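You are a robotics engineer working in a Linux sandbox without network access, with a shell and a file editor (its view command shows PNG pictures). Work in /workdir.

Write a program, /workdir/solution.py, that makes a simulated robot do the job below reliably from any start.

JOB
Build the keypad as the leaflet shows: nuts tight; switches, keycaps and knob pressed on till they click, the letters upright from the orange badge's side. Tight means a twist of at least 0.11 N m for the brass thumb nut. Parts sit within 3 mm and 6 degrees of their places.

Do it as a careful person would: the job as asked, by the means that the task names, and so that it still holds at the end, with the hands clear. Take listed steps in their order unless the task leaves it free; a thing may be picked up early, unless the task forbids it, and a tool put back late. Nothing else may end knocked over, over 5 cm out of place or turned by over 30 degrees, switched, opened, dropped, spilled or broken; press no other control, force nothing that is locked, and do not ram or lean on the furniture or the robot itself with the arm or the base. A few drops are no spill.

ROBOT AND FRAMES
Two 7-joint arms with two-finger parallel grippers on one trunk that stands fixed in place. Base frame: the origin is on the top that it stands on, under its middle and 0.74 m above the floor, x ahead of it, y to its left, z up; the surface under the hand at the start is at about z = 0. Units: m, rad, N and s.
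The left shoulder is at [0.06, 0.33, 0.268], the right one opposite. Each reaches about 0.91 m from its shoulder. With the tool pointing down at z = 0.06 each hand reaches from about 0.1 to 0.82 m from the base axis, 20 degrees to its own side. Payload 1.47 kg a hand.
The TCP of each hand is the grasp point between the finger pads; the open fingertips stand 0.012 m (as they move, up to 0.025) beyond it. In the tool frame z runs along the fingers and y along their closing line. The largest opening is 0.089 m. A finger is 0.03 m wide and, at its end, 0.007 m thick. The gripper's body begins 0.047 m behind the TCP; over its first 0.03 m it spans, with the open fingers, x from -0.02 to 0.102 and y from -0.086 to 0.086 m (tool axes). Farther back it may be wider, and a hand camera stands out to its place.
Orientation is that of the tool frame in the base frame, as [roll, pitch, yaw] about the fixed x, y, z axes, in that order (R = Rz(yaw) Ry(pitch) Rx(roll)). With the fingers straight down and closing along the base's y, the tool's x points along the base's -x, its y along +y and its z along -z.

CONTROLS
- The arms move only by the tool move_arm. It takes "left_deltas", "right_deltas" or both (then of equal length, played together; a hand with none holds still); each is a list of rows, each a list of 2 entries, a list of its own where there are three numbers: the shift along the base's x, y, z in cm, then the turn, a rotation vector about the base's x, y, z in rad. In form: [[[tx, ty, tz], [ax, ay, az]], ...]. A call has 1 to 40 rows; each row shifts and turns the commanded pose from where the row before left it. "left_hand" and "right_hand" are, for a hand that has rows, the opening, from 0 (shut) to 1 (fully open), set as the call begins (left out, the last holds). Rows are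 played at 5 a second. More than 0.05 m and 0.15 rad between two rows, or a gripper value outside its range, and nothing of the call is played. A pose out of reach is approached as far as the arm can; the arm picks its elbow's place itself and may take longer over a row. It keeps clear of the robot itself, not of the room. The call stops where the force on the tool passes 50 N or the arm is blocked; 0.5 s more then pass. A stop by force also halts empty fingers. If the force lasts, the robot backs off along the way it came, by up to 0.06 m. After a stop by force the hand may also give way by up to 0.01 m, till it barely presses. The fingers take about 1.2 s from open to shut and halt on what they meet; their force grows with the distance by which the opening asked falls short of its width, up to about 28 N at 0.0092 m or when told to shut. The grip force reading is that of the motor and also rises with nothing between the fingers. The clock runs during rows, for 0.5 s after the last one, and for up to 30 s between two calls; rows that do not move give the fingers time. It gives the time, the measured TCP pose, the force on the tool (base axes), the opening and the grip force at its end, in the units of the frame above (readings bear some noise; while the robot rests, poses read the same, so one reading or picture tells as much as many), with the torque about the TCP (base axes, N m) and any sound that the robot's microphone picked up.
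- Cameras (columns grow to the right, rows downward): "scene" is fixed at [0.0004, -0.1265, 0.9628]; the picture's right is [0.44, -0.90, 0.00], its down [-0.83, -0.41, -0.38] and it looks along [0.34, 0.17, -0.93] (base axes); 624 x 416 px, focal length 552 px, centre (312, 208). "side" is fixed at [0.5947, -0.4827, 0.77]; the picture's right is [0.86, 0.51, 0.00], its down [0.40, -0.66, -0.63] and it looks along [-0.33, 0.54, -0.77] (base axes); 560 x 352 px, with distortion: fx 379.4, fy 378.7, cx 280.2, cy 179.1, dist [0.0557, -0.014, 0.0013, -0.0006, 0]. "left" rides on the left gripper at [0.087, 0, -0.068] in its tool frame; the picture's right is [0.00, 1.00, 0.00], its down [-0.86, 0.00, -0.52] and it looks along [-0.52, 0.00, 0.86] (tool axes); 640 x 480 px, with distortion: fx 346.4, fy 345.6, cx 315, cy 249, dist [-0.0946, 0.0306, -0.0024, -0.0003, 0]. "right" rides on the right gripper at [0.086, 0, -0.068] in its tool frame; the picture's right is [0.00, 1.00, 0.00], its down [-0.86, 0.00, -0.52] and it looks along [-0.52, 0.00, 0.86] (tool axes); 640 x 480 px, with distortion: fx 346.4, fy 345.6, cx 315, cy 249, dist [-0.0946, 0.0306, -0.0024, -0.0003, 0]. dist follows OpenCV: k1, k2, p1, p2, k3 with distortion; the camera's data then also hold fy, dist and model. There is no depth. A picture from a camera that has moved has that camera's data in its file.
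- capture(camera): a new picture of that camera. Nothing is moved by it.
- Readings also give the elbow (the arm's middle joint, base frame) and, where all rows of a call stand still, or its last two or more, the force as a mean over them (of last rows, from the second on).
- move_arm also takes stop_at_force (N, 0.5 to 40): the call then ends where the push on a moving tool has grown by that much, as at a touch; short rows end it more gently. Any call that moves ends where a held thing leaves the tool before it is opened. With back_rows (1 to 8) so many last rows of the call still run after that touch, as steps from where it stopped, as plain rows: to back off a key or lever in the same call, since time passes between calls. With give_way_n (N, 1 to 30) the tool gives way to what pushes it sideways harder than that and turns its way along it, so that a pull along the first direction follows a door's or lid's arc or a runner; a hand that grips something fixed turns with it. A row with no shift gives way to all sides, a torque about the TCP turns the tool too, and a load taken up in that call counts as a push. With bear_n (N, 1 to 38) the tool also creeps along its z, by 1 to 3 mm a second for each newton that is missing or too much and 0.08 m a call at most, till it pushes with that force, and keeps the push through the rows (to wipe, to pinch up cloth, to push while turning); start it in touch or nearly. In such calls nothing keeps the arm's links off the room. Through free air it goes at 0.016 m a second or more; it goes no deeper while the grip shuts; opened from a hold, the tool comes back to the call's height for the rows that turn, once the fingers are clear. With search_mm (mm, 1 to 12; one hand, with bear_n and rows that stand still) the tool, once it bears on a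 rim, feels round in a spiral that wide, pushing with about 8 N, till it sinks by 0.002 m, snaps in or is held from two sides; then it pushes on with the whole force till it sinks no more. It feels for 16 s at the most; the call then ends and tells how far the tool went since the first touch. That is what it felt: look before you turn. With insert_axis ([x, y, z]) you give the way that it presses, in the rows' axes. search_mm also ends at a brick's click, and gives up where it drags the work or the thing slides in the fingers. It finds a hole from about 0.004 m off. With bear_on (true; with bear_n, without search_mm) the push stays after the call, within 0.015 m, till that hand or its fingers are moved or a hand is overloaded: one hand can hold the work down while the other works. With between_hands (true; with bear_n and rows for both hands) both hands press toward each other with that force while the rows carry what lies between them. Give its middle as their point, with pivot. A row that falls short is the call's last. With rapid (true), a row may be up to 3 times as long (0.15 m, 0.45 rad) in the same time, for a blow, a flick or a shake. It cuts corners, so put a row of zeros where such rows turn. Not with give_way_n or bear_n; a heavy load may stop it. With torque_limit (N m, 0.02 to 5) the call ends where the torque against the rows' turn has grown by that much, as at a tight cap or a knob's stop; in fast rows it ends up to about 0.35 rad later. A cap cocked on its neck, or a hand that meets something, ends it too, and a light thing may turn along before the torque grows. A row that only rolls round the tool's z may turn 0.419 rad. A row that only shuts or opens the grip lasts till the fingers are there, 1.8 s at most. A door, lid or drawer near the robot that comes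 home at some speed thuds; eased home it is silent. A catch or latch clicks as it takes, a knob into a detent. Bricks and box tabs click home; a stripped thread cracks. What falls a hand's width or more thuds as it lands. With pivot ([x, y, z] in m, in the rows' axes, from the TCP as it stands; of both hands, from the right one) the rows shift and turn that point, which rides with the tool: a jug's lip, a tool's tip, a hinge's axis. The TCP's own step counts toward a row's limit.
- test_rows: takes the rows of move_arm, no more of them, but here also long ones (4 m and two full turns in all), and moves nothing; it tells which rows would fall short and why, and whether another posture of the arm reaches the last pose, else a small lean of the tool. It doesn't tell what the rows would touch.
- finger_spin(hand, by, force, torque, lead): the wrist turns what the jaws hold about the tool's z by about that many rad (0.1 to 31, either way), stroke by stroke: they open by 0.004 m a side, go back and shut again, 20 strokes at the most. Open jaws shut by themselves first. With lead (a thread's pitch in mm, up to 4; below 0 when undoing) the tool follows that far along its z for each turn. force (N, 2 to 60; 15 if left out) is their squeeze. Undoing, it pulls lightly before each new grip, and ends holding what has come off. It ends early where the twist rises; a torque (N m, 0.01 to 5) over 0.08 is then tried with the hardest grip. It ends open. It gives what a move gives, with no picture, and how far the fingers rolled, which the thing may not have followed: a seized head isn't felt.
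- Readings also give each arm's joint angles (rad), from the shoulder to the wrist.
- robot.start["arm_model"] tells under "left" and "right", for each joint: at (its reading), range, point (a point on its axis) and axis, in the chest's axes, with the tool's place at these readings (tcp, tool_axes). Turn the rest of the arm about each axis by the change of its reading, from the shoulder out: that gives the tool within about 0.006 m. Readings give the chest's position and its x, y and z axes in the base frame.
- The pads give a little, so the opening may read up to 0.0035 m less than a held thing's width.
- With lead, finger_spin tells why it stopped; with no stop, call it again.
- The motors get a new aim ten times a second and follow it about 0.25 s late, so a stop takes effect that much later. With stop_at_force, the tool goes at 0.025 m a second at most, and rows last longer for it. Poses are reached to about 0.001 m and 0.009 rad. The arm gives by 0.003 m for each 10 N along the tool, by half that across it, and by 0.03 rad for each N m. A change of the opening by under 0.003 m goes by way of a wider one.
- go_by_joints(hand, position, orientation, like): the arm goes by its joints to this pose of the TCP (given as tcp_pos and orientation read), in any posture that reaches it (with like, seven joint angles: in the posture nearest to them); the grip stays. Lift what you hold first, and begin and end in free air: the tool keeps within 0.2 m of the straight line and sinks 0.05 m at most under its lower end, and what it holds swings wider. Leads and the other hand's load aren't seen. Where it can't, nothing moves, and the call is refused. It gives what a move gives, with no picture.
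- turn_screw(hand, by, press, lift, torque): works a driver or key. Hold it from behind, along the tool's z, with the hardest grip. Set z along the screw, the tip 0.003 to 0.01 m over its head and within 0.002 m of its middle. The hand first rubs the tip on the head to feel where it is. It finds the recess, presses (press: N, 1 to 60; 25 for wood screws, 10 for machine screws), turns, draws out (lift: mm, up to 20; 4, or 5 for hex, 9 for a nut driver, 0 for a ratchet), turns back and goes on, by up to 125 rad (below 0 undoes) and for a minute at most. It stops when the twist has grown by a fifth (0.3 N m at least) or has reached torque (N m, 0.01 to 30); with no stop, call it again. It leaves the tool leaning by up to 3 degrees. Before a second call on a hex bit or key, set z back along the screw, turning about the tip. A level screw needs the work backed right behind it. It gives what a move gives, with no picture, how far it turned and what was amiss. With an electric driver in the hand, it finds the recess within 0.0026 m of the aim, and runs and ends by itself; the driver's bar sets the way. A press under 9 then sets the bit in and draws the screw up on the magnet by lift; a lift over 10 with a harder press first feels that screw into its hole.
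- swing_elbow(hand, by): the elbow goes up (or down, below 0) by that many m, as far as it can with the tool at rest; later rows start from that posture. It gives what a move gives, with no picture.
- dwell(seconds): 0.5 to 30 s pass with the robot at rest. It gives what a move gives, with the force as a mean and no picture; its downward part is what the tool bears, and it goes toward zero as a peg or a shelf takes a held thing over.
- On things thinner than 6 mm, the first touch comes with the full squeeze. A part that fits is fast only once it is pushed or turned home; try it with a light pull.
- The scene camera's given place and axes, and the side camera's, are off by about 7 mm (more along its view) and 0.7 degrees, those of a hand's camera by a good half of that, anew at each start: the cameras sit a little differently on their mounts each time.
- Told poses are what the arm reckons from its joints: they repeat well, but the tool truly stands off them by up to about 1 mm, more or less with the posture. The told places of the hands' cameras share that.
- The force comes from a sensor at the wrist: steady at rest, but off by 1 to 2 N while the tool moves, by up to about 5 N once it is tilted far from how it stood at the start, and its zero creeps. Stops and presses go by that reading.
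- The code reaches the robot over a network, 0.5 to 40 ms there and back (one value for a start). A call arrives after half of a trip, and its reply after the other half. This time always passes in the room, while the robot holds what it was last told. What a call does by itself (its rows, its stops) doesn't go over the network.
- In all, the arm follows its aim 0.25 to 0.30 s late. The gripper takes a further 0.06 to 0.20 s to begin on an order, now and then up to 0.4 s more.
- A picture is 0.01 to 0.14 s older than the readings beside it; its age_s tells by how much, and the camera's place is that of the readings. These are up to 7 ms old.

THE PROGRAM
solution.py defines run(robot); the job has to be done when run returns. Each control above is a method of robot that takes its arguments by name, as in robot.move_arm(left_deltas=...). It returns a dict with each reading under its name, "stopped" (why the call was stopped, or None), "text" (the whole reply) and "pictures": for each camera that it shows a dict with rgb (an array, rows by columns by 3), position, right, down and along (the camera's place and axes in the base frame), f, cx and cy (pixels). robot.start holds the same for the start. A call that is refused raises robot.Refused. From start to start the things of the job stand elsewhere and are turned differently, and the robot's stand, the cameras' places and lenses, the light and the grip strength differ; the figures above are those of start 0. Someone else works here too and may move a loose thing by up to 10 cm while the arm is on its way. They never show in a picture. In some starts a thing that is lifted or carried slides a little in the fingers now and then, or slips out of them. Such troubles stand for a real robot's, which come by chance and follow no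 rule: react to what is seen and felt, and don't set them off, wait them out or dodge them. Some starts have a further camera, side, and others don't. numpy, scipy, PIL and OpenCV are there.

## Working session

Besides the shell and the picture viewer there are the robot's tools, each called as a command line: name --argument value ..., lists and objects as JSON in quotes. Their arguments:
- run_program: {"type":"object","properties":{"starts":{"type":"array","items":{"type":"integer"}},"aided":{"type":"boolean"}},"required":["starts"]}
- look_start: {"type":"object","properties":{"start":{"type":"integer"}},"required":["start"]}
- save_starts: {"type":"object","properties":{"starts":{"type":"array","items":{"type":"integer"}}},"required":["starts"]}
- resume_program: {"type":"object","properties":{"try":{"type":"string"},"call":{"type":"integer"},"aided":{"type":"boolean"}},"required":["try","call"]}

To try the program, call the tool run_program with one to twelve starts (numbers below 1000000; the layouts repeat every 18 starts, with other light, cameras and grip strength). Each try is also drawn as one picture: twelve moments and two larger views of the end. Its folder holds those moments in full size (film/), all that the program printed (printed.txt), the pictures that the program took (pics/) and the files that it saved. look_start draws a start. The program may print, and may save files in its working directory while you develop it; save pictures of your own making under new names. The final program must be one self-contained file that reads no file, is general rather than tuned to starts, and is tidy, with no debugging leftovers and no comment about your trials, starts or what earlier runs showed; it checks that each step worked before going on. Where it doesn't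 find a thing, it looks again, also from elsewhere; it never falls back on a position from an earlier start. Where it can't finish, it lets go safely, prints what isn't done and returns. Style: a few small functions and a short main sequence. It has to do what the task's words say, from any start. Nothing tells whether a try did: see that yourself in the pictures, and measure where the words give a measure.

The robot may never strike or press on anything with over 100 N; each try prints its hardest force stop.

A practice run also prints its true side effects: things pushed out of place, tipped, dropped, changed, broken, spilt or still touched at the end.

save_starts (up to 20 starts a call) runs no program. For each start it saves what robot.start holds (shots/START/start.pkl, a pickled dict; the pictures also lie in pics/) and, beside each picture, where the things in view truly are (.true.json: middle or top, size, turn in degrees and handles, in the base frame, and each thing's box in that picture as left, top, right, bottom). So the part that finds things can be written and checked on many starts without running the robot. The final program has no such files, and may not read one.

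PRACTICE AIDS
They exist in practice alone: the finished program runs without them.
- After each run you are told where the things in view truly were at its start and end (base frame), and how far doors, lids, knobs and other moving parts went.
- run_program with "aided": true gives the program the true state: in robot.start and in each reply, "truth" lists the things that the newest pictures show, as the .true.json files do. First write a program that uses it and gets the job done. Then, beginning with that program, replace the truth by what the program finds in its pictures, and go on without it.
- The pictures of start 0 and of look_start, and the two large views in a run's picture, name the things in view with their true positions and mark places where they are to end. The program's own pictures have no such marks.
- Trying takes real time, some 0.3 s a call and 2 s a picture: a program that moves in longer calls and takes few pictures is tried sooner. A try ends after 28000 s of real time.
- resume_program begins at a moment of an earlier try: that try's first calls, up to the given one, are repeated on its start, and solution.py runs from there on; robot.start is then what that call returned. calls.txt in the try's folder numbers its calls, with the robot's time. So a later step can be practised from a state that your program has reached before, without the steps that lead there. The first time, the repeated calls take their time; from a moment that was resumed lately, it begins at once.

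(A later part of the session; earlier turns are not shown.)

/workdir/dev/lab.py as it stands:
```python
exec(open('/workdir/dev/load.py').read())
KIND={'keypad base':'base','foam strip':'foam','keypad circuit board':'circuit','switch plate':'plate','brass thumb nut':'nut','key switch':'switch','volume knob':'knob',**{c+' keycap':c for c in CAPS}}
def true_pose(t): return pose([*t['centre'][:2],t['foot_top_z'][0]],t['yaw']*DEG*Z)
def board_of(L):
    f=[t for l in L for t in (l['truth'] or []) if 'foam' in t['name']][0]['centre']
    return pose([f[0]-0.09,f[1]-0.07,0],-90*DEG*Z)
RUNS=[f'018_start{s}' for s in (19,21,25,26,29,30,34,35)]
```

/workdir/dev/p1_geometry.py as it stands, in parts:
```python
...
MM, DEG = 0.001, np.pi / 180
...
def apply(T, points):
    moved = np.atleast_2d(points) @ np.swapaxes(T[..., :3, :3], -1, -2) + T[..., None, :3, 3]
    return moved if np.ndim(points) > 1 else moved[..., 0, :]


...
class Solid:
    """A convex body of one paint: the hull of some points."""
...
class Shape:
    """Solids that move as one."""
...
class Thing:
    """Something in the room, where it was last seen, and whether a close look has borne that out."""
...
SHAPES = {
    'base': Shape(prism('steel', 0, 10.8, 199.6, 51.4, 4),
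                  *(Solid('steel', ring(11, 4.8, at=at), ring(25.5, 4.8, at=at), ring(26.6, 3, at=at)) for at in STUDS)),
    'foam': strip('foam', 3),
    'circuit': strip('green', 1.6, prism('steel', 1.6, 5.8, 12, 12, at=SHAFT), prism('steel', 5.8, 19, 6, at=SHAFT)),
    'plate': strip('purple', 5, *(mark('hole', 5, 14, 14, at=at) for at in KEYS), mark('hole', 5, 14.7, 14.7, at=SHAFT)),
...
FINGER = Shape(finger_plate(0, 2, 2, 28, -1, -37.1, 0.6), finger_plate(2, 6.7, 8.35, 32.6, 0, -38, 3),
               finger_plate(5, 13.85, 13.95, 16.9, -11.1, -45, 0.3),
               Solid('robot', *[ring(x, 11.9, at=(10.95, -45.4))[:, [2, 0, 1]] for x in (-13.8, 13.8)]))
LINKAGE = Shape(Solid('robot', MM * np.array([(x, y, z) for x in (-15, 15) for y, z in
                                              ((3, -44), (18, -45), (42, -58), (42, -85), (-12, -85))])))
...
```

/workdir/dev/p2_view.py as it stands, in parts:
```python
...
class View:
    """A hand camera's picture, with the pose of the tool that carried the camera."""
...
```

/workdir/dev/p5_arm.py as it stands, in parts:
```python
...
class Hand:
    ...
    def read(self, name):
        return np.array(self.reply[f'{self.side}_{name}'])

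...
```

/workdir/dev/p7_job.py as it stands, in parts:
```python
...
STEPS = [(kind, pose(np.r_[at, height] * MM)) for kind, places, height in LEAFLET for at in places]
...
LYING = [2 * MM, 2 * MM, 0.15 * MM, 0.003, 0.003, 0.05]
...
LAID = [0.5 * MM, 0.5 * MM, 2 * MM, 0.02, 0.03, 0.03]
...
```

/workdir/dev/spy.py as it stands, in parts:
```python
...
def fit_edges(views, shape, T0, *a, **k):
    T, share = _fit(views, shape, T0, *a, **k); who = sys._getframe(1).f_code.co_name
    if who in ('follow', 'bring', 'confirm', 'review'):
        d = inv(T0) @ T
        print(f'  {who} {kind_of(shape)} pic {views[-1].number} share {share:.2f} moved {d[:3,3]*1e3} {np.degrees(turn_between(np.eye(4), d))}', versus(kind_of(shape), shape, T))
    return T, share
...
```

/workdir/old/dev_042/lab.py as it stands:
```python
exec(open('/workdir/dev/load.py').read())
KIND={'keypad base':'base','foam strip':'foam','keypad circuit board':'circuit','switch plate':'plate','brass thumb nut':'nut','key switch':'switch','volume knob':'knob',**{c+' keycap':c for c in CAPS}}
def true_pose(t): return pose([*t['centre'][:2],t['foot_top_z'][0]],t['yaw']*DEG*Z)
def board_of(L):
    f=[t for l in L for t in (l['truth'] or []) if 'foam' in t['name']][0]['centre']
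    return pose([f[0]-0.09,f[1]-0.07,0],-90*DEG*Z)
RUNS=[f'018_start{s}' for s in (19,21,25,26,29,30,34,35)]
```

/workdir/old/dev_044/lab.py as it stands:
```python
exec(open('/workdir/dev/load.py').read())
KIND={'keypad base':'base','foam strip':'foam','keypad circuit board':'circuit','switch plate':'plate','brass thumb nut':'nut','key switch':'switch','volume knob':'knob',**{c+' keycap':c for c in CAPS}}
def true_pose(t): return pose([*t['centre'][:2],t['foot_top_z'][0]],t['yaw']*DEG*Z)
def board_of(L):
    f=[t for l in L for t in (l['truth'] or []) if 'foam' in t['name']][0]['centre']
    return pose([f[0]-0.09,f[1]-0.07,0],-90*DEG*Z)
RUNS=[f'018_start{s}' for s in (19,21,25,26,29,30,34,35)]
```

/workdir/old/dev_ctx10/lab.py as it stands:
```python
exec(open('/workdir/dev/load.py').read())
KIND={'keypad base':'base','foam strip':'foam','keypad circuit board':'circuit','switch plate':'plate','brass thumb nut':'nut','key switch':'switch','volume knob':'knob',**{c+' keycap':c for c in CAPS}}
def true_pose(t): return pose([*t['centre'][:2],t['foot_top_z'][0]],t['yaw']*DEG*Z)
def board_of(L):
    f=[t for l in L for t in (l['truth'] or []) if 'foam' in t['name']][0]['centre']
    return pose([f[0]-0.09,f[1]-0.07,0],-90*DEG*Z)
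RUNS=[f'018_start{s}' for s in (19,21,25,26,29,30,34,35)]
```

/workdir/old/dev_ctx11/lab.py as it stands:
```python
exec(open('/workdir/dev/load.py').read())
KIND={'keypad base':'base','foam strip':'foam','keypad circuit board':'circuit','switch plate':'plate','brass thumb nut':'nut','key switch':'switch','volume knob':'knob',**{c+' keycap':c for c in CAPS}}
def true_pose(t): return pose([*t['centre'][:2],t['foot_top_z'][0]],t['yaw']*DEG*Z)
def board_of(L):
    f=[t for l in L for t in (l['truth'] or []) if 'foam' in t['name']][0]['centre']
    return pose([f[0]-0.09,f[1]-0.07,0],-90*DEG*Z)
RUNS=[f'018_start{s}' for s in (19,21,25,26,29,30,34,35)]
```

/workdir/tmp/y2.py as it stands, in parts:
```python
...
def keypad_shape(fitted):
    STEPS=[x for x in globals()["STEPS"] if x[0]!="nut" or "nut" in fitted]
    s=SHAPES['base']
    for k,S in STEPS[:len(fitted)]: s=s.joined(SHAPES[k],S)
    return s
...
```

View /workdir/tmp/a.png

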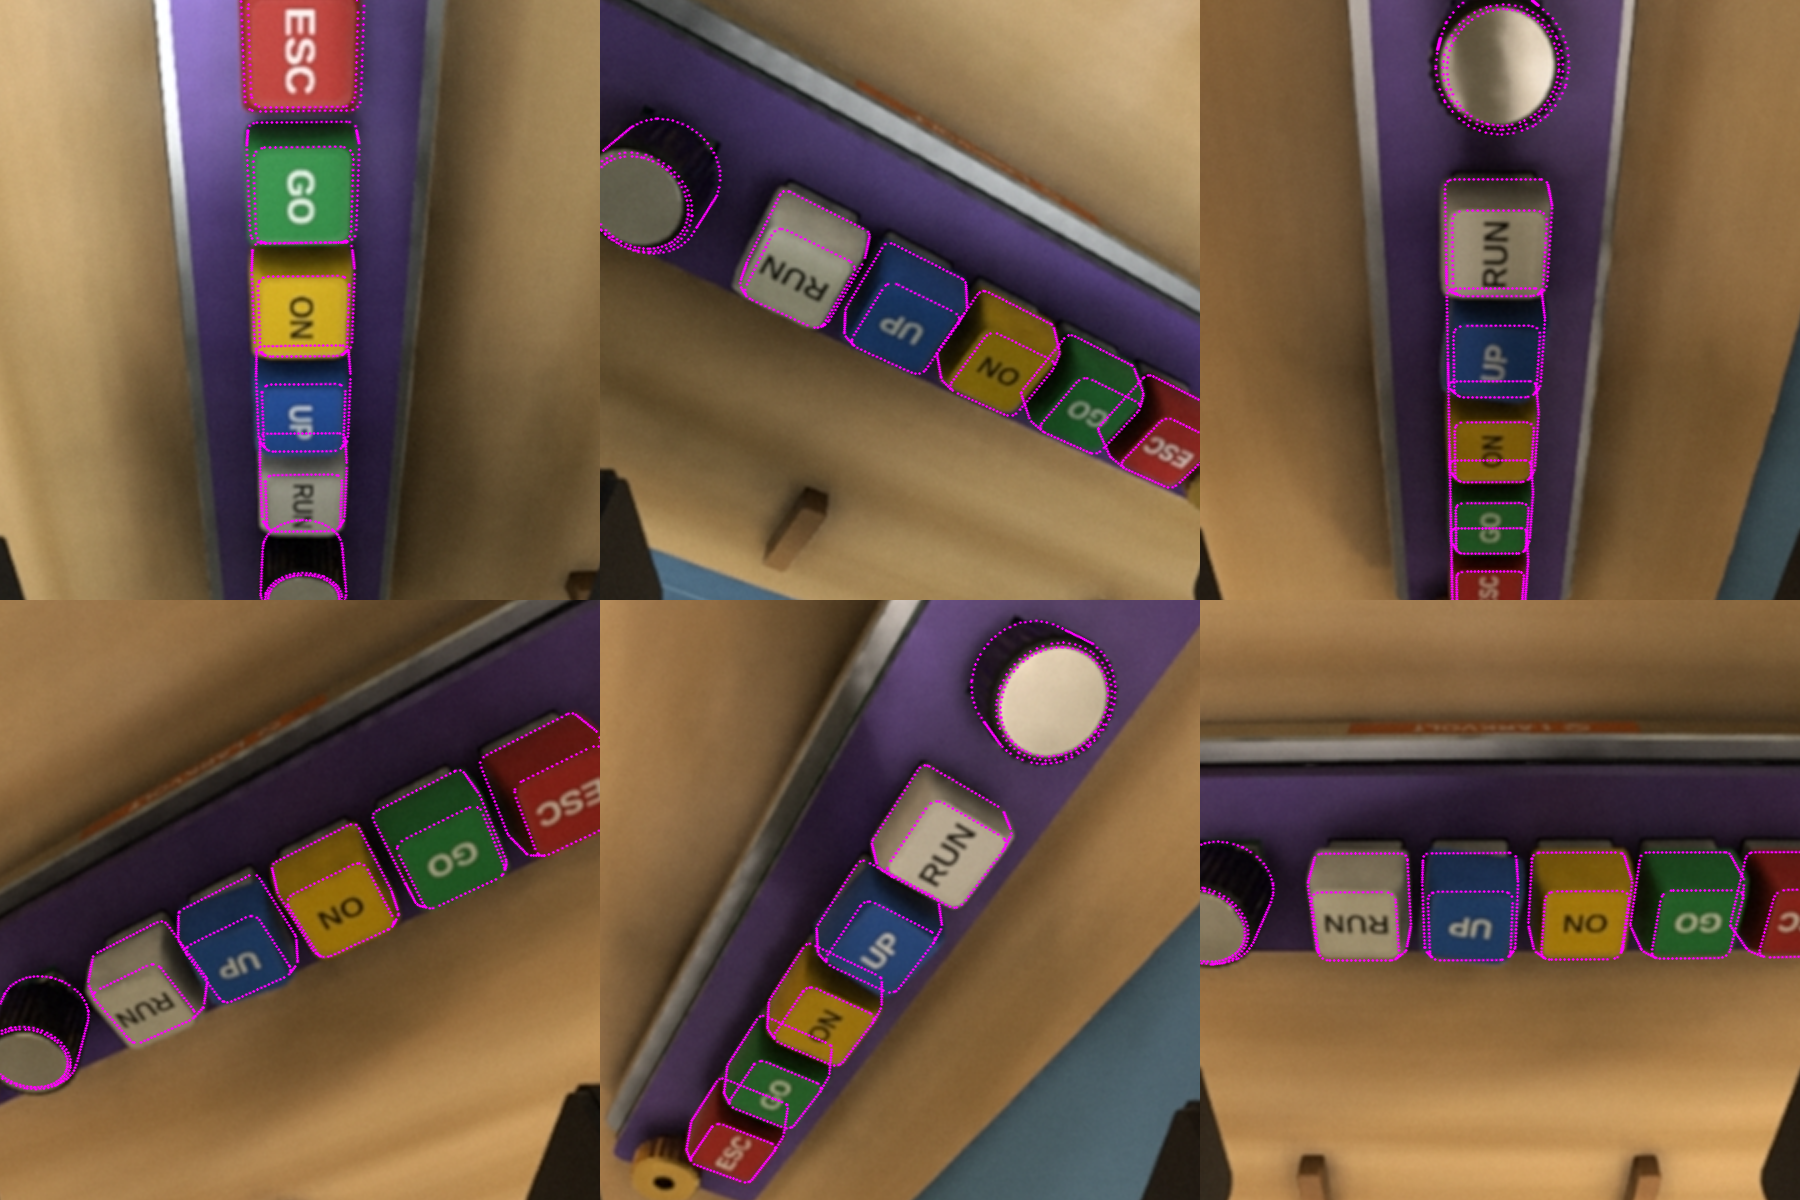

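```bash
cd /workdir; cat > tmp/r2.py <<'EOF'
exec(open('/workdir/tmp/y2.py').read().split("if __name__")[0])
import pickle
def mk(t):
    v=View.__new__(View); v.rgb=t[0].astype(np.float32); v.focal,v.centre,v.dist,v.camera=t[1:5]; v.eye=v.camera[:3,3]
    v.fingers=[Thing('finger',T,s) for T,s in zip(t[5],(FINGER,LINKAGE)*2)]; return v
C=[(a,b,[mk(t) for t in V],K,z) for a,b,V,K,z in pickle.load(open('/workdir/tmp/rev.pkl','rb'))]
KS=keypad_shape(['nut']*16); TOPS=Shape(*[Solid(s.paint,apply(S,s.corners)) for k,S in STEPS[10:] for s in SHAPES[k].solids])
def rises(views,K,slack,radii=(7,5,4,3,2,2)):
    parts=[Thing(k,K@S) for k,S in STEPS[10:]]
    F=[fit_edges(views,p.shape,p.pose,slack,[o for o in parts if o is not p],radii) for p in parts]
    return np.array([(T-p.pose)[2,3] for p,(T,s) in zip(parts,F)])*1e3,np.array([s for T,s in F])
def rel(r): return r-np.sort(r)[1]
res={}
for a,b,V,K,z in C:
    z=np.array(z,bool); out={}
    K2=fit_edges(V,KS,K,LYING,radii=(9,6,4,3,2,2))[0]
    out['old']=rel(rises(V,K2,LAID)[0])
    out['tight']=rel(rises(V,K2,[0.1*MM,0.1*MM,2*MM,0.003,0.003,0.05])[0])
    K3=fit_edges(V,KS,K,[2*MM,2*MM,2*MM,0.003,0.01,0.05],radii=(9,6,4,3,2,2))[0]
    out['tight,z']=rel(rises(V,K3,[0.1*MM,0.1*MM,2*MM,0.003,0.003,0.05])[0])
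    out['tight.03,z']=rel(rises(V,K3,[0.03*MM,0.03*MM,2*MM,0.001,0.001,0.05])[0])
    per=[rises([v],fit_edges([v],KS,K,[2*MM,2*MM,2*MM,0.003,0.01,0.05],radii=(9,6,4,3,2,2))[0],[0.03*MM,0.03*MM,2*MM,0.001,0.001,0.05])[0] for v in V]
    out['each']=rel(np.mean(per,0))
    for k,r in out.items(): res.setdefault(k,[[],[]]); res[k][0]+=list(r[~z]); res[k][1]+=list(r[z])
    print(a,b,z*1,out['tight.03,z'].round(1),[p.round(1) for p in per])
for k,(n,p) in res.items(): print(k,'seated max',np.sort(n)[-5:].round(2),'proud',np.sort(p).round(2))
EOF
python3 tmp/r2.py
```

```text
235 138 [0 0 0 0 0 0] [ 0.1  0.   0.  -0.2  0.1  0.4] [array([-0.3, -0.2,  0. , -0. ,  0.2,  1.5]), array([-0.2, -0.1, -0.1, -0.2, -0.1,  0.1])]
235 140 [0 1 1 0 0 0] [-0.   1.4  1.9  0.   0.1  0.2] [array([ 0.1,  1.8,  1.8, -0.1,  0.2,  0. ]), array([-0.6,  0.5,  0.4, -0.4, -0.4,  0.2])]
235 144 [0 0 1 0 0 0] [ 0.4  0.2  1.1 -0.2  0.   0.1] [array([-0.6, -0.5,  0.7, -0.5, -0.4, -0.1]), array([-0.3, -0.3,  0.5, -0.3, -0.1,  0.7])]
238 113 [0 0 0 0 0 0] [ 0.1  0.2  0.1  0.  -0.   0.5] [array([-0.2,  0. ,  0.1,  0. ,  0.2,  0.1]), array([-0.1, -0.2, -0.1, -0.1, -0.2,  0.3])]
238 115 [0 0 0 1 1 0] [ 0.  -0.1  0.   1.   1.   0.3] [array([-0.3,  0.2, -0. ,  0.6,  0.7,  0.1]), array([-0.4, -0.6, -0.5,  1. ,  0.6, -0.7])]
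242 147 [0 0 0 0 0 0] [ 0.1 -0.   0.3  0.   0.1  0.6] [array([ 0. ,  0.2,  0.1, -0.3, -0.1,  0.3]), array([-0.4, -0.5, -0.2, -0.1,  0.1,  0.5])]
242 149 [0 0 0 1 1 0] [ 0.2  0.  -0.1  0.5  1.2  0.5] [array([-0.1, -0. , -0. ,  0.7,  0.8, -0. ]), array([-0.5, -0.7, -0.6,  0.7,  1.1,  0.5])]
243 141 [0 0 0 0 0 0] [ 0.   0.   0.1 -0.1  0.   1. ] [array([-0.4, -0.3, -0.1, -0.1,  0.1,  1. ]), array([-0.2, -0.1, -0. , -0.2, -0.2,  0.5])]
243 143 [0 0 0 1 1 0] [ 0.1  0.  -0.   0.9  1.2  1.1] [array([-0. , -0.2, -0.3,  0.4,  0.8,  0.4]), array([-0.6, -0.5, -0.5,  0.6,  1. ,  0.9])]
244 131 [0 0 0 0 0 0] [ 0.2  0.1  0.  -0.1  0.1  1. ] [array([-0.2, -0. , -0.1, -0. ,  0.1,  1.8]), array([ 0.1, -0.1, -0.1, -0.3, -0.4,  0.2])]
244 133 [0 0 0 1 1 0] [ 0.  -0.2  0.   0.9  1.2  0.5] [array([-0.1, -0.1, -0.1,  0.4,  0.9,  0.1]), array([-0.2, -0.5, -0.4,  0.7,  1.1,  0.5])]
247 114 [0 0 0 0 0 0] [-0.   0.   0.3  0.   0.2  2.1] [array([-0.3, -0. ,  0.1, -0.1,  0. ,  1.3]), array([-0.1, -0.3, -0.3, -0.4, -0.4,  0.6])]
247 116 [0 0 0 1 1 0] [ 0.  -0.1  0.   0.9  1.3  0.6] [array([-0.3, -0.1, -0.1,  0.7,  0.9,  0.6]), array([-0.2, -0.4, -0.4,  0.6,  0.9,  0.2])]
247 120 [0 0 0 1 0 0] [ 0.1  0.   0.1  1.1 -0.2  0.5] [array([-0.4, -0.1,  0. ,  1.2,  0.1, -0. ]), array([-0.2, -0.3, -0.4,  0.6, -0.5,  0.3])]
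250 159 [0 0 0 0 0 0] [-0.   0.   0.   0.   0.   0.6] [array([ 0.2,  0.4, -0.1, -0.1, -0.1,  0.5]), array([-0.3, -0.2, -0.2, -0.1, -0.1,  0.2])]
250 161 [1 0 0 0 0 0] [ 0.7 -0.1  0.3  0.1  0.   0.9] [array([ 1. , -0. , -0.1, -0.1, -0. , -0.7]), array([ 0.5, -0.3, -0.2, -0.3, -0.3,  0.2])]
250 165 [0 0 0 0 0 0] [ 0.1  0.1  0.1  0.  -0.   0.5] [array([-0. , -0.1, -0.2, -0.3, -0.4,  1.2]), array([-0.3, -0.2, -0.2,  0. , -0. ,  0.2])]
old seated max [1.01 1.02 1.08 1.1  1.11] proud [0.94 1.07 1.07 1.08 1.09 1.1  1.12 1.18 1.21 1.22 1.23 1.27 1.32 1.35 1.72]
tight seated max [0.95 0.96 0.98 1.05 1.46] proud [0.69 0.81 0.94 0.94 0.95 0.98 1.01 1.06 1.1  1.14 1.19 1.23 1.3  1.32 1.35]
tight,z seated max [0.94 0.96 1.05 1.05 1.85] proud [0.68 0.82 0.89 0.92 0.94 0.96 1.   1.1  1.12 1.14 1.18 1.21 1.28 1.31 1.33]
tight.03,z seated max [0.91 1.   1.01 1.11 2.05] proud [0.46 0.69 0.87 0.93 0.94 0.95 0.96 1.1  1.13 1.21 1.24 1.24 1.27 1.44 1.9 ]
each seated max [0.94 0.95 0.99 1.13 1.17] proud [0.78 0.83 0.92 0.94 0.95 1.04 1.06 1.14 1.16 1.18 1.23 1.23 1.23 1.31 1.39]
```

```bash
cd /workdir; ls dev old tmp | head -150; wc -l dev/p*; cat dev/mk.sh
```

```text
dev:
bias.py
drop.py
drop2.py
e1.py
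e2.py
edit.py
elbow.py
elbow2.py
f.sh
fake.py
hard.py
lab.py
load.py
mk.sh
nonut.py
nuts.py
o.sh
p1_geometry.py
p2_view.py
p3_room.py
p4_find.py
p5_arm.py
p6_grasp.py
p7_job.py
pv.py
resume.py
s.sh
sabot.py
snaps.py
spy.py
t.py
t2.py
tri.py
trial.py

old:
ba.py
base0.py
cal1.py
cal2.py
cal3.py
cal4.py
cal5.py
dev_042
dev_044
dev_ctx10
dev_ctx11
dev_ctx5
dev_ctx6
dev_ctx7
dev_ctx8
dev_ctx9
e1.py
e10.py
e2.py
e3.py
e4.py
e5.py
e6.py
e7.py
e8.py
e9.py
fitdev.py
kin0.py
load.py
m0.py
m1.py
m2.py
p1_geometry.py
p2_view.py
solution_041_spy.py
solution_042_clean.py
solution_044_clean.py
t.py
tri.py

tmp:
a.png
b.png
c1.py
c2.py
c3.py
e.py
e1.py
e2.py
e3.py
ed1.py
ed2.py
ed3.py
finger.pkl
g1.png
g1.py
g2.py
go.pkl
k1.py
k2.py
k3.py
k4.py
l1.py
l2.py
log.pkl
m224.png
mounts.pkl
n1.py
o1.txt
o2.txt
out.txt
r1.py
r2.py
r3.py
refusals.pkl
rev.pkl
s1.py
scenes0.png
scenes1.png
scenes2.png
tones.pkl
truth.py
v1.py
v10.py
v11.py
v2.py
v3.py
v4.py
v5.py
v6.py
v7.py
v8.py
v9.py
w1.py
w2.py
x1.py
x2.py
x3.py
x4.py
x5.py
x6.py
x7.py
x8.py
y1.py
y2.py
y3.py
y4.py
  283 dev/p1_geometry.py
  206 dev/p2_view.py
   60 dev/p3_room.py
  209 dev/p4_find.py
  298 dev/p5_arm.py
  150 dev/p6_grasp.py
  434 dev/p7_job.py
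   14 dev/pv.py
 1654 total
#!/bin/bash
cd /workdir; cat dev/p[0-9]_*.py > solution.py; for f in "$@"; do cat dev/$f.py >> solution.py; done; python3 -m py_compile solution.py; wc -l solution.py
```

```bash
cd /workdir; cat dev/p7*; cat dev/edit.py
```

```text
# ------------------------------------------------------------------ fastening; 'gap' is the part's height over its seat

PITCH = 0.8 * MM  # of the studs' thread


def lay_on(hand, gap):
    """Lowers a strip over the studs, and rubs it lightly on their tips if it meets them. Tells whether it went down."""
    low = release_height(hand.hold, hand.width)
    hand.advance(gap() - low, force=3, step=2 * MM)
    if gap() > low + 3.5 * MM:
        phase, size = np.linspace(0, 8 * np.pi, 32), np.sqrt(1 - np.linspace(-1, 1, 32) ** 2)[:, None]
        rub = pose(2 * MM * size * np.c_[np.cos(phase), np.sin(phase), 0 * phase], DEG * size * np.outer(np.sin(0.7 * phase), Z))
        hand.line(*hand.aim @ hand.hold @ rub @ inv(hand.hold), bear_n=3)
        hand.advance(gap() - low, force=3, step=2 * MM)
    return gap() < low + 3.5 * MM


def tighten(hand):
    """Turns the nut on with the hardest grip. Tells whether it stands up to the twist."""
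    hand.line(hand.aim @ about(Z, min(2.1 + hand.sign * hand.read('joint angles')[6], 0)))  # back from the wrist's limit
    zero, twists = hand.read('ft_torque')[2], [0]
    hand.grip(0)
    while len(twists) < 7 and max(twists) < 0.16:
        hand.line(hand.aim @ about(Z, 0.1))
        twists.append(hand.read('ft_torque')[2] - zero)
    return max(twists) > 0.125


def screw_on(hand, gap):
    """Spins a nut down its stud and tightens it. Tells whether it is tight."""
    hand.advance(gap() + 1 * MM, force=4)
    thread = gap()
    if thread > 8 * MM:
        return False
    for _ in range(6):
        hand.call(hand.robot.finger_spin, hand=hand.side, by=25, force=15, torque=0.15, lead=PITCH / MM)
        thread, resists = thread - hand.reply['fingers rolled'] * PITCH / (2 * np.pi), 'twist' in hand.stopped
        hand.advance(gap() - max(thread, 0), force=4)  # the open fingers keep level with the nut
        if resists and thread < 2.5 * MM and tighten(hand):
            return True
    hand.release()
    raise Trouble('the nut did not come tight')


def press_on(hand, gap):
    """Presses a switch, a keycap or the knob on. Tells whether it clicked home."""
    if not hand.clicked:
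        hand.advance(gap() + 4 * MM, force=7)
    if not hand.clicked:
        hand.line(*[hand.aim] * 3, bear_n=12, search_mm=3)
    if not hand.clicked or hand.load.kind != 'switch':  # a hard push may spring a switch that has clicked
        hand.advance(8 * MM, force=15, step=0.5 * MM)
    if not hand.clicked:
        hand.advance(-3 * MM, force=5, step=0.5 * MM)  # it may click as the push comes off
    hand.clicked &= gap() < 2.5 * MM
    return hand.clicked


# ------------------------------------------------------------------ the job

# The leaflet's steps: the part, its places on the base, and the height of its underside over the base's.
LEAFLET = [('foam', [(0, 0)], 11.7), ('circuit', [(0, 0)], 14.7), ('plate', [(0, 0)], 16.3), ('nut', STUDS, 21.3),
           ('switch', KEYS, 16.9), *((cap, [at], 29.3) for cap, at in zip(CAPS, KEYS)), ('knob', [SHAFT], 25.3)]
STEPS = [(kind, pose(np.r_[at, height] * MM)) for kind, places, height in LEAFLET for at in places]

# Where the left hand stands to look over the table (x, y, yaw); the right hand mirrors it.
LOOKOUTS = [(0.3, 0.09, 0), (0.3, 0.3, 20 * DEG), (0.28, 0.36, np.pi), (0.23, 0.1, np.pi)]

# How far a fit may stray from what is known: of a thing that lies still, of one that may slide in the fingers,
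# and of one that is laid in its place.
LYING = [2 * MM, 2 * MM, 0.15 * MM, 0.003, 0.003, 0.05]
HELD = [0.15 * MM, 1 * MM, 2 * MM, 0.01, 0.02, 0.02]
LAID = [0.5 * MM, 0.5 * MM, 2 * MM, 0.02, 0.03, 0.03]


def apart(shape, A, B):
    """How far two poses of a part are apart along its length, as a vector for each end."""
    ends = shape.middle + np.outer([-1, 1], X) * (shape.half[0] - shape.half[1])
    return apply(A, ends) - apply(B, ends)


class Bench:
    """The two hands at work, and what they know of the room."""

    def __init__(self, robot):
        self.robot, self.room, self.random = robot, Room(), np.random.default_rng(0)
        self.hands = left, right = [Hand(robot, side, self.room) for side in ('left', 'right')]
        left.other, right.other = right, left
        self.checked, self.setbacks = False, 0

    def noise(self, count):
        """Random costs that grow with the setbacks, so that what went wrong is tried in another way."""
        return self.random.random(count) * 0.3 * min(self.setbacks, 5)

    def survey(self):
        """Looks over the whole table, each time from slightly other places after a setback."""
        views = []
        for hand in sorted(self.hands, key=lambda hand: hand.parked):
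            for x, y, yaw in LOOKOUTS:
                shift = (self.noise(2) - self.noise(2)) * 0.04
                at, turn = [x + shift[0], (y + shift[1]) * hand.sign, 0.27], np.array([0, -1, 1, -2, 2]) * 15 * DEG
                hand.go(hand_pose(at, yaw * hand.sign + turn), np.abs(turn) + self.noise(5))
                if hand.mount is MOUNT:
                    hand.calibrate()
                views.append(hand.look())
        map_table(views, self.room)
        self.room.surveyed, self.checked = True, False

    def look_at(self, point, distance, shun):
        """A close picture of the point, if possible from another side than the eyes to be shunned."""
        yaw, lean, ray, extra = grid(turns(12), np.array([0, -20, 20, 35]) * DEG, np.array([28, 42]) * DEG, [0, 0.015, 0.04, 0.1]).T
        sight = np.c_[-np.sin(ray), 0 * ray, np.cos(ray)] * (distance + extra)[:, None]
        poses = hand_pose(point, yaw, lean) @ pose(-sight - MOUNT[:3, 3])
        eyes = apply(poses, MOUNT[:3, 3])
        rays = unit(eyes - point)
        costs = 12 * extra + np.abs(lean) + 3 * np.abs(np.arccos(rays[:, 2]) - 28 * DEG) + 9 * self.room.hidden(eyes, point)
        costs += self.noise(len(poses)) + sum(4 * np.maximum(0.8 - norm(rays - unit(eye - point), axis=1), 0) for eye in shun)
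        options = [(cost, i, hand) for hand in self.hands for cost, i in hand.choices(poses, costs + 0.4 * hand.parked)]
        for _, i, hand in sorted(options, key=lambda option: option[0]):
            if hand.travel(poses[i]):
                return hand.look()
        raise Trouble('no hand finds a way to look there')

    def two_views(self, point, distance):
        first = self.look_at(point, distance, [])
        return [first, self.look_at(point, distance, [first.eye])]

    def inspect(self, part):
        """Finds exactly how the part and its small neighbours lie, from two close pictures."""
        views = self.two_views(part.centre, 0.2 if part.kind in LONG else 0.13)
        near = [other for other in self.room.all(*SMALL) if other is not part and norm(other.centre - part.centre) < 50 * MM]
        for thing in [part, *near]:
            for view in views:
                view.explain(self.room.but(thing))
            blockers = [other for other in self.room.all(*LONG) if other is not thing]
            T, share = locate(views, thing, blockers)
            if thing.kind in STRIPS and share < 0.7:  # one that lies askew needs a second round
                T, share = locate(views, Thing(thing.kind, T), blockers)
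            thing.sure = share > 0.5
            if thing.sure:
                thing.pose = T
            elif thing is part:
                self.room.mistakes.append(Thing(part.kind, part.pose))
                self.room.surveyed = False
                raise Trouble(f'the {part.kind} is not where it was seen')

    def follow(self, hand, part):
        """Looks whether the part still lies as it did, and gives the slight motion that corrects its pose."""
        blockers = [other for other in self.room.all(*LONG) if other is not part]
        slack = np.r_[np.abs(part.pose[:3, :3].T) @ LYING[:3], LYING[3:]]
        T, share = fit_edges([hand.look()], part.shape, part.pose, slack, blockers)
        if share < 0.35 or norm(apart(part.shape, T, part.pose), axis=1).max() > 3 * MM:
            raise Trouble(f'the {part.kind} no longer lies as it did')
        motion, part.pose = T @ inv(part.pose), T
        return motion

    def grasp(self, part, grasps):
        """Shuts a hand on the part with the best of the grasps. Gives that hand, or None if none can be done."""
        tools, holds, widths, openings, costs = grasps
        hidden = sum(self.room.hidden(apply(T, MOUNT[:3, 3]), part.centre) for T in (tools, hover(tools)))
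        shared, options = self.noise(len(tools)) + 3 * hidden, []
        for hand, own in zip(self.hands, costs):
            options += [(cost, i, hand) for cost, i in hand.options(tools, widths, openings, own + shared + 0.4 * hand.parked, part)]
        for _, i, hand in sorted(options, key=lambda option: option[0]):
            if hand.travel(hover(tools[i])):
                self.close_on(hand, part, tools[i], holds[i], widths[i], openings[i])
                return hand
        return None

    def close_on(self, hand, part, T, hold, width, opening):
        """Takes hold of the part from the hover pose, watching it all the way."""
        T = self.follow(hand, part) @ T
        hand.shunned.append(hover(T))
        hand.line(backed(T), step=6 * MM, opening=opening)
        hand.advance(20 * MM, force=4, step=4 * MM)
        if norm(hand.tool[:3, 3] - T[:3, 3]) > 2.5 * MM:
            raise Trouble(f'the fingers do not get down to the {part.kind}')
        T = self.follow(hand, part) @ T
        hand.hold = along(X, apply(inv(hand.tool), T[:3, 3])[0]) @ along(Z, apply(inv(hand.tool), T[:3, 3])[2]) @ hold
        squeeze, hand.clicked = (3 if part.kind == 'foam' else 12) * MM, False
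        hand.grip(width - squeeze)
        if not -4 * MM < hand.width - width < 2 * MM:
            hand.grip(opening)
            raise Trouble(f'the fingers did not get hold of the {part.kind}')
        hand.load, hand.empty_width = part, (hand.width + width - squeeze) / 2
        self.room.things.remove(part)

    def set_down(self, hand, *sites):
        """Sets the load down where there is room. If it touches down too soon, the table needs another look."""
        tools, costs = resting_places(hand, sites)
        T = tools[hand.approach(tools, costs + self.noise(len(tools)))]
        hand.line(backed(T))
        hand.advance(22 * MM, force=3, step=2 * MM)
        self.room.surveyed &= hand.tool[2, 3] < T[2, 3] + 7 * MM
        hand.release()

    def seize(self, part):
        """Takes hold of the part in any way. Gives the hand, or None."""
        return self.grasp(part, shifting_grasps(self.hands, part, False)) or self.grasp(part, shifting_grasps(self.hands, part, True))

    def shove(self, strip):
        """Pushes a strip along, so that an end comes clear of what it lies against. Tells whether that could be done."""
        tools, strokes, costs = shoves(self.room, strip)
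        options = []
        for hand in self.hands:
            way = sum(hand.crowding(pose(share * strokes) @ tools, 0.0, MM, gone=[strip]) for share in (0.33, 0.67, 1)) / 3
            options += [(cost, i, hand) for cost, i in hand.options(tools, 0.0, MM, costs + way + self.noise(len(tools)))]
        for _, i, hand in sorted(options, key=lambda option: option[0]):
            if hand.travel(hover(tools[i])):
                self.follow(hand, strip)
                hand.grip(0)
                hand.line(backed(tools[i]), tools[i], step=4 * MM, stop_at_force=4)
                if hand.tool[2, 3] < tools[i, 2, 3] + 2 * MM:
                    start, end = hand.aim, pose(strokes[i]) @ hand.aim
                    any(hand.line(end, step=3 * MM, stop_at_force=force) for force in (8, 12, 16))
                    hand.line(along(unit(strokes[i]), -3 * MM) @ hand.aim)
                    strip.pose = pose(0.9 * (hand.aim - start)[:3, 3]) @ strip.pose
                hand.withdraw()
                self.room.surveyed = False
                return True
        return False

    def shift(self, part, *sites):
        """Moves the part to a free spot, more upright; or else a neighbour that keeps the fingers from it."""
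        stubborn = part.kind in STRIPS and self.setbacks % 5 == 4
        hand = not stubborn and self.seize(part)
        if not hand and part.kind in STRIPS and self.shove(part):
            raise Trouble(f'the {part.kind} had to be pushed clear')
        gaps = {other: part.shape.hull.distance(apply(inv(part.pose), [other.centre]), 1)[0]
                for other in self.room.all(*KIT) if other is not part and other.kind != 'base'}
        for other in sorted(gaps, key=lambda other: gaps[other] + 0.02 * self.noise(1)[0]):
            if not hand and gaps[other] < 45 * MM:
                self.inspect(other)
                hand = self.seize(other)
        if not hand:
            raise Trouble(f'the {part.kind} cannot be taken hold of')
        hand.withdraw()
        self.set_down(hand, *sites)

    def workable(self):
        """Whether the base lies firm and well out on the table, and a hand can turn all round over each stud."""
        base, hold, loose = self.room.keypad.pose, upright_holds('nut')[0][0], self.room.all(*STRIPS, *SMALL)
        feet = apply(base, grid([-70, 70], [-20, 20], [0]) * MM)
        if (np.abs(feet[:, 2] - self.room.ground(feet)) > 3.5 * MM).any() or feet[:, 0].min() < 0.18:
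            return False
        height = 45 if 'switch' in self.room.fitted else 30
        rounds = [base @ pose(np.r_[at, height] * MM) @ spins('nut') @ inv(hold) for at in STUDS]
        return all(any(np.isfinite(hand.crowding(tools, 19 * MM, 26 * MM, gone=loose)).sum() > 10
                       for hand in self.hands if hand.reach(tools[0]) > SPINNING) for tools in rounds)

    def move_base(self):
        """Takes one step toward a better place for the base: clears a part from there, or else moves the base."""
        site = building_site(self.room)
        for part in self.room.litter(site)[:1]:
            self.inspect(part)
            return self.shift(part, site)
        return self.shift(self.room.keypad)

    def get_ready(self):
        """Empties the hands, and makes sure of where things are and that the base lies well."""
        for hand in self.hands:
            if not hand.parked and hand.margins(hand.read('joint angles')[None]).min() < 0:
                hand.withdraw()
            if hand.load:
                self.set_down(hand)
            if hand.width < OPEN - 5 * MM:
                hand.grip(OPEN)
        if not self.room.surveyed or not self.room.all('base'):
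            self.survey()
        if not self.checked:
            keypad = self.room.keypad
            if keypad.sure and any(part.kind in STRIPS for part in self.room.litter(keypad)):
                return True  # it does not show well till that strip is gone
            self.inspect(keypad)
            self.checked = self.workable()
            if not self.checked:
                self.move_base()
        return self.checked

    def sight_keypad(self, views):
        """Corrects the keypad's pose, which may have crept a little, from pictures that show a stretch of it."""
        keypad = self.room.keypad
        fits = [(*fit_edges(views, keypad.shape, keypad.pose @ along(X, shift), LYING, radii=(9, 6, 4, 3, 2, 2)), shift)
                for shift in np.array([0, -4, 4]) * MM]
        T, share, _ = max(fits, key=lambda fit: fit[1] - 5 * abs(fit[2]))
        if share < 0.4 or norm(apart(keypad.shape, T, keypad.pose), axis=1).max() > 6 * MM:
            raise Trouble('the base no longer lies as it did')
        keypad.pose = T

    def bring(self, hand, seat):
        """Carries the load to just over its seat, by sight of both."""
        part, keypad = hand.load, self.room.keypad
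        seats = along(Z, release_height(hand.hold, hand.width)) @ seat @ spins(part.kind)
        seat = seats[hand.approach(keypad.pose @ seats @ inv(hand.hold), self.noise(len(seats)))]
        views, above = [], hand.aim
        for aside in (-50 * MM, 50 * MM) if part.kind in STRIPS else (0,):
            if aside:
                hand.line(along(keypad.pose[:3, 1], aside) @ above)
            view = hand.look()
            held, share = fit_edges([view], part.shape, hand.tool @ hand.hold, HELD, radii=(9, 6, 4, 3, 2, 2))
            view.fingers.append(Thing(part.kind, held))
            views.append(view)
        slip = inv(hand.tool @ hand.hold) @ held
        if share > 0.35:
            hand.hold = hand.hold @ slip
        if share <= 0.35 or norm(slip[:3, 3]) > 3 * MM or tilt(slip) > 4 * DEG:
            raise Trouble(f'the {part.kind} has slipped in the fingers')
        self.sight_keypad(views)
        hand.line(hover(keypad.pose @ seat @ inv(hand.hold)))
        hand.settle(keypad.pose @ seat @ along(Z, (18 if part.kind in STRIPS else 10) * MM) @ inv(hand.hold), part.shape.half[0])

    def fasten(self, hand, seat):
        """Brings the load to its seat, makes it fast there and lets go."""
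        part, keypad = hand.load, self.room.keypad

        def place():
            return (inv(keypad.pose @ seat) @ hand.tool @ hand.hold)[:3, 3]
        method = lay_on if part.kind in STRIPS else screw_on if part.kind == 'nut' else press_on
        for attempt in range(3):
            if attempt or part.kind in STRIPS or norm(place()[:2]) > (5 if part.kind == 'nut' else 2) * MM:
                hand.withdraw()
                self.bring(hand, seat)
            if method(hand, lambda: place()[2]):
                hand.release()
                if method is press_on and not hand.clicked:
                    raise Trouble(f'the {part.kind} came loose again')
                return
        raise Trouble(f'the {part.kind} does not go into its place')

    def seated(self, strip, seat):
        """Whether the strip lies down on the studs; the base may have crept a little since it was seen."""
        return (np.abs(apart(strip.shape, strip.pose, self.room.keypad.pose @ seat)) < np.array([6, 6, 2.5]) * MM).all()

    def confirm(self, hand, strip, seat):
        """Looks whether the strip lies in its place."""
        keypad = self.room.keypad
        hand.grip(OPEN)
        strip.pose, share = fit_edges([hand.look()], strip.shape, keypad.pose @ seat, LAID, [keypad])
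        if share < 0.7 or not self.seated(strip, seat):
            raise Trouble(f'the {strip.kind} does not seem to sit in its place')

    def work_on(self, kind, seat):
        """Fits a part of this kind, or first moves what has to be moved for that. Tells whether it is fitted."""
        keypad, parts = self.room.keypad, self.room.all(kind)
        if not parts:
            self.room.surveyed = False
            raise Trouble(f'no {kind} is to be seen')
        part = min(self.room.litter(keypad) or parts, key=lambda part: 0.1 * self.noise(1)[0] + (part.kind == kind)
                   + norm(part.centre - apply(keypad.pose, seat[:3, 3])))
        self.inspect(part)
        if not (part.kind == kind and kind in STRIPS and self.seated(part, seat)):
            fit = part.kind == kind and (kind in STRIPS or tilt(part.pose) < 8 * DEG)
            hand = fit and self.grasp(part, seating_grasps(self.hands, part, keypad.pose @ seat))
            if not hand:
                self.shift(part)
                return False
            try:
                self.fasten(hand, seat)
            except Trouble:
                if hand.load or not hand.clicked:  # else it clicked home as it left the fingers
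                    raise
            if kind in STRIPS:
                self.confirm(hand, part, seat)
        keypad.shape = keypad.shape.joined(part.shape, seat)
        self.room.things = self.room.but(part)
        self.room.fitted.append(kind)
        self.checked &= kind != 'nut'
        return True

    def push_home(self, part):
        """Presses on a keycap or the knob with the shut fingertips."""
        tools = part.pose @ along(Z, 2 * part.shape.half[2] + tip_reach(0) + 8 * MM) @ about(Z, np.array([-90, 90]) * DEG) @ DOWN
        options = [(cost, i, hand) for hand in self.hands for cost, i in hand.options(tools, 0.0, MM, 0.4 * hand.parked)]
        for _, i, hand in sorted(options, key=lambda option: option[0]):
            if hand.travel(hover(tools[i])):
                hand.grip(0)
                hand.line(tools[i], step=5 * MM, stop_at_force=4)
                hand.advance(14 * MM, force=15, step=0.5 * MM)
                return hand.withdraw()

    def review(self):
        """Looks whether the keycaps and the knob still sit home, and presses again on any that stands proud."""
        keypad = self.room.keypad
        views = self.two_views(keypad.centre, 0.15)
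        self.sight_keypad(views)
        parts = [Thing(kind, keypad.pose @ seat) for kind, seat in STEPS if kind in (*CAPS, 'knob')]
        fits = [fit_edges(views, part.shape, part.pose, LAID, [other for other in parts if other is not part]) for part in parts]
        rises = [T[2, 3] - part.pose[2, 3] for part, (T, _) in zip(parts, fits)]
        proud = [part for part, rise, (_, share) in zip(parts, rises, fits) if share < 0.3 or rise > sorted(rises)[1] + 1.3 * MM]
        for part in proud:
            self.push_home(part)
        if proud:
            raise Trouble('not seen to sit home: ' + ', '.join(part.kind for part in proud))
        return True

    def keep_at(self, step, tries):
        """Tries a step, with the hands empty and the base in order, till it is done. Tells whether it is."""
        self.setbacks = 0
        for hand in self.hands:
            hand.shunned.clear()
        for _ in range(tries):
            try:
                if self.get_ready() and step():
                    return True
            except (Trouble, self.robot.Refused) as trouble:
                print(f'Setback: {trouble}.')
                self.setbacks, self.checked = self.setbacks + 1, False
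                self.room.surveyed &= self.setbacks % 3 > 0
        return False

    def stand_clear(self):
        """Lets go of anything still held, on what lies under it, and parks the hands."""
        for hand in sorted(self.hands, key=lambda hand: hand.parked):
            if hand.load:
                hand.line(along(Z, -hand.aim[2, 3]) @ hand.aim, step=5 * MM, stop_at_force=3)
                hand.release()
            try:
                hand.park()
            except Trouble:
                hand.parked = True


def run(robot):
    bench = Bench(robot)
    bench.stand_clear()
    if not all(bench.keep_at(partial(bench.work_on, kind, seat), tries=20) for kind, seat in STEPS):
        print('Not done: still to be fitted are', ', '.join(kind for kind, _ in STEPS[len(bench.room.fitted):]))
    elif not bench.keep_at(bench.review, tries=4):
        print('Not done: a keycap or the knob does not seem to sit home.')
    else:
        print('The keypad is built.')
    bench.stand_clear()
def sub(path, old, new):
    s = open(path).read(); assert s.count(old) == 1, (path, s.count(old), old); open(path, 'w').write(s.replace(old, new))
def cut(path, start, end, new):
    s = open(path).read(); assert s.count(start) == 1, (start, s.count(start)); i = s.index(start); j = s.index(end, i) if end else len(s); open(path, 'w').write(s[:i] + new + s[j:])
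p1, p2, p3, p4, p5, p6, p7 = ['/workdir/dev/' + n + '.py' for n in 'p1_geometry p2_view p3_room p4_find p5_arm p6_grasp p7_job'.split()]
```

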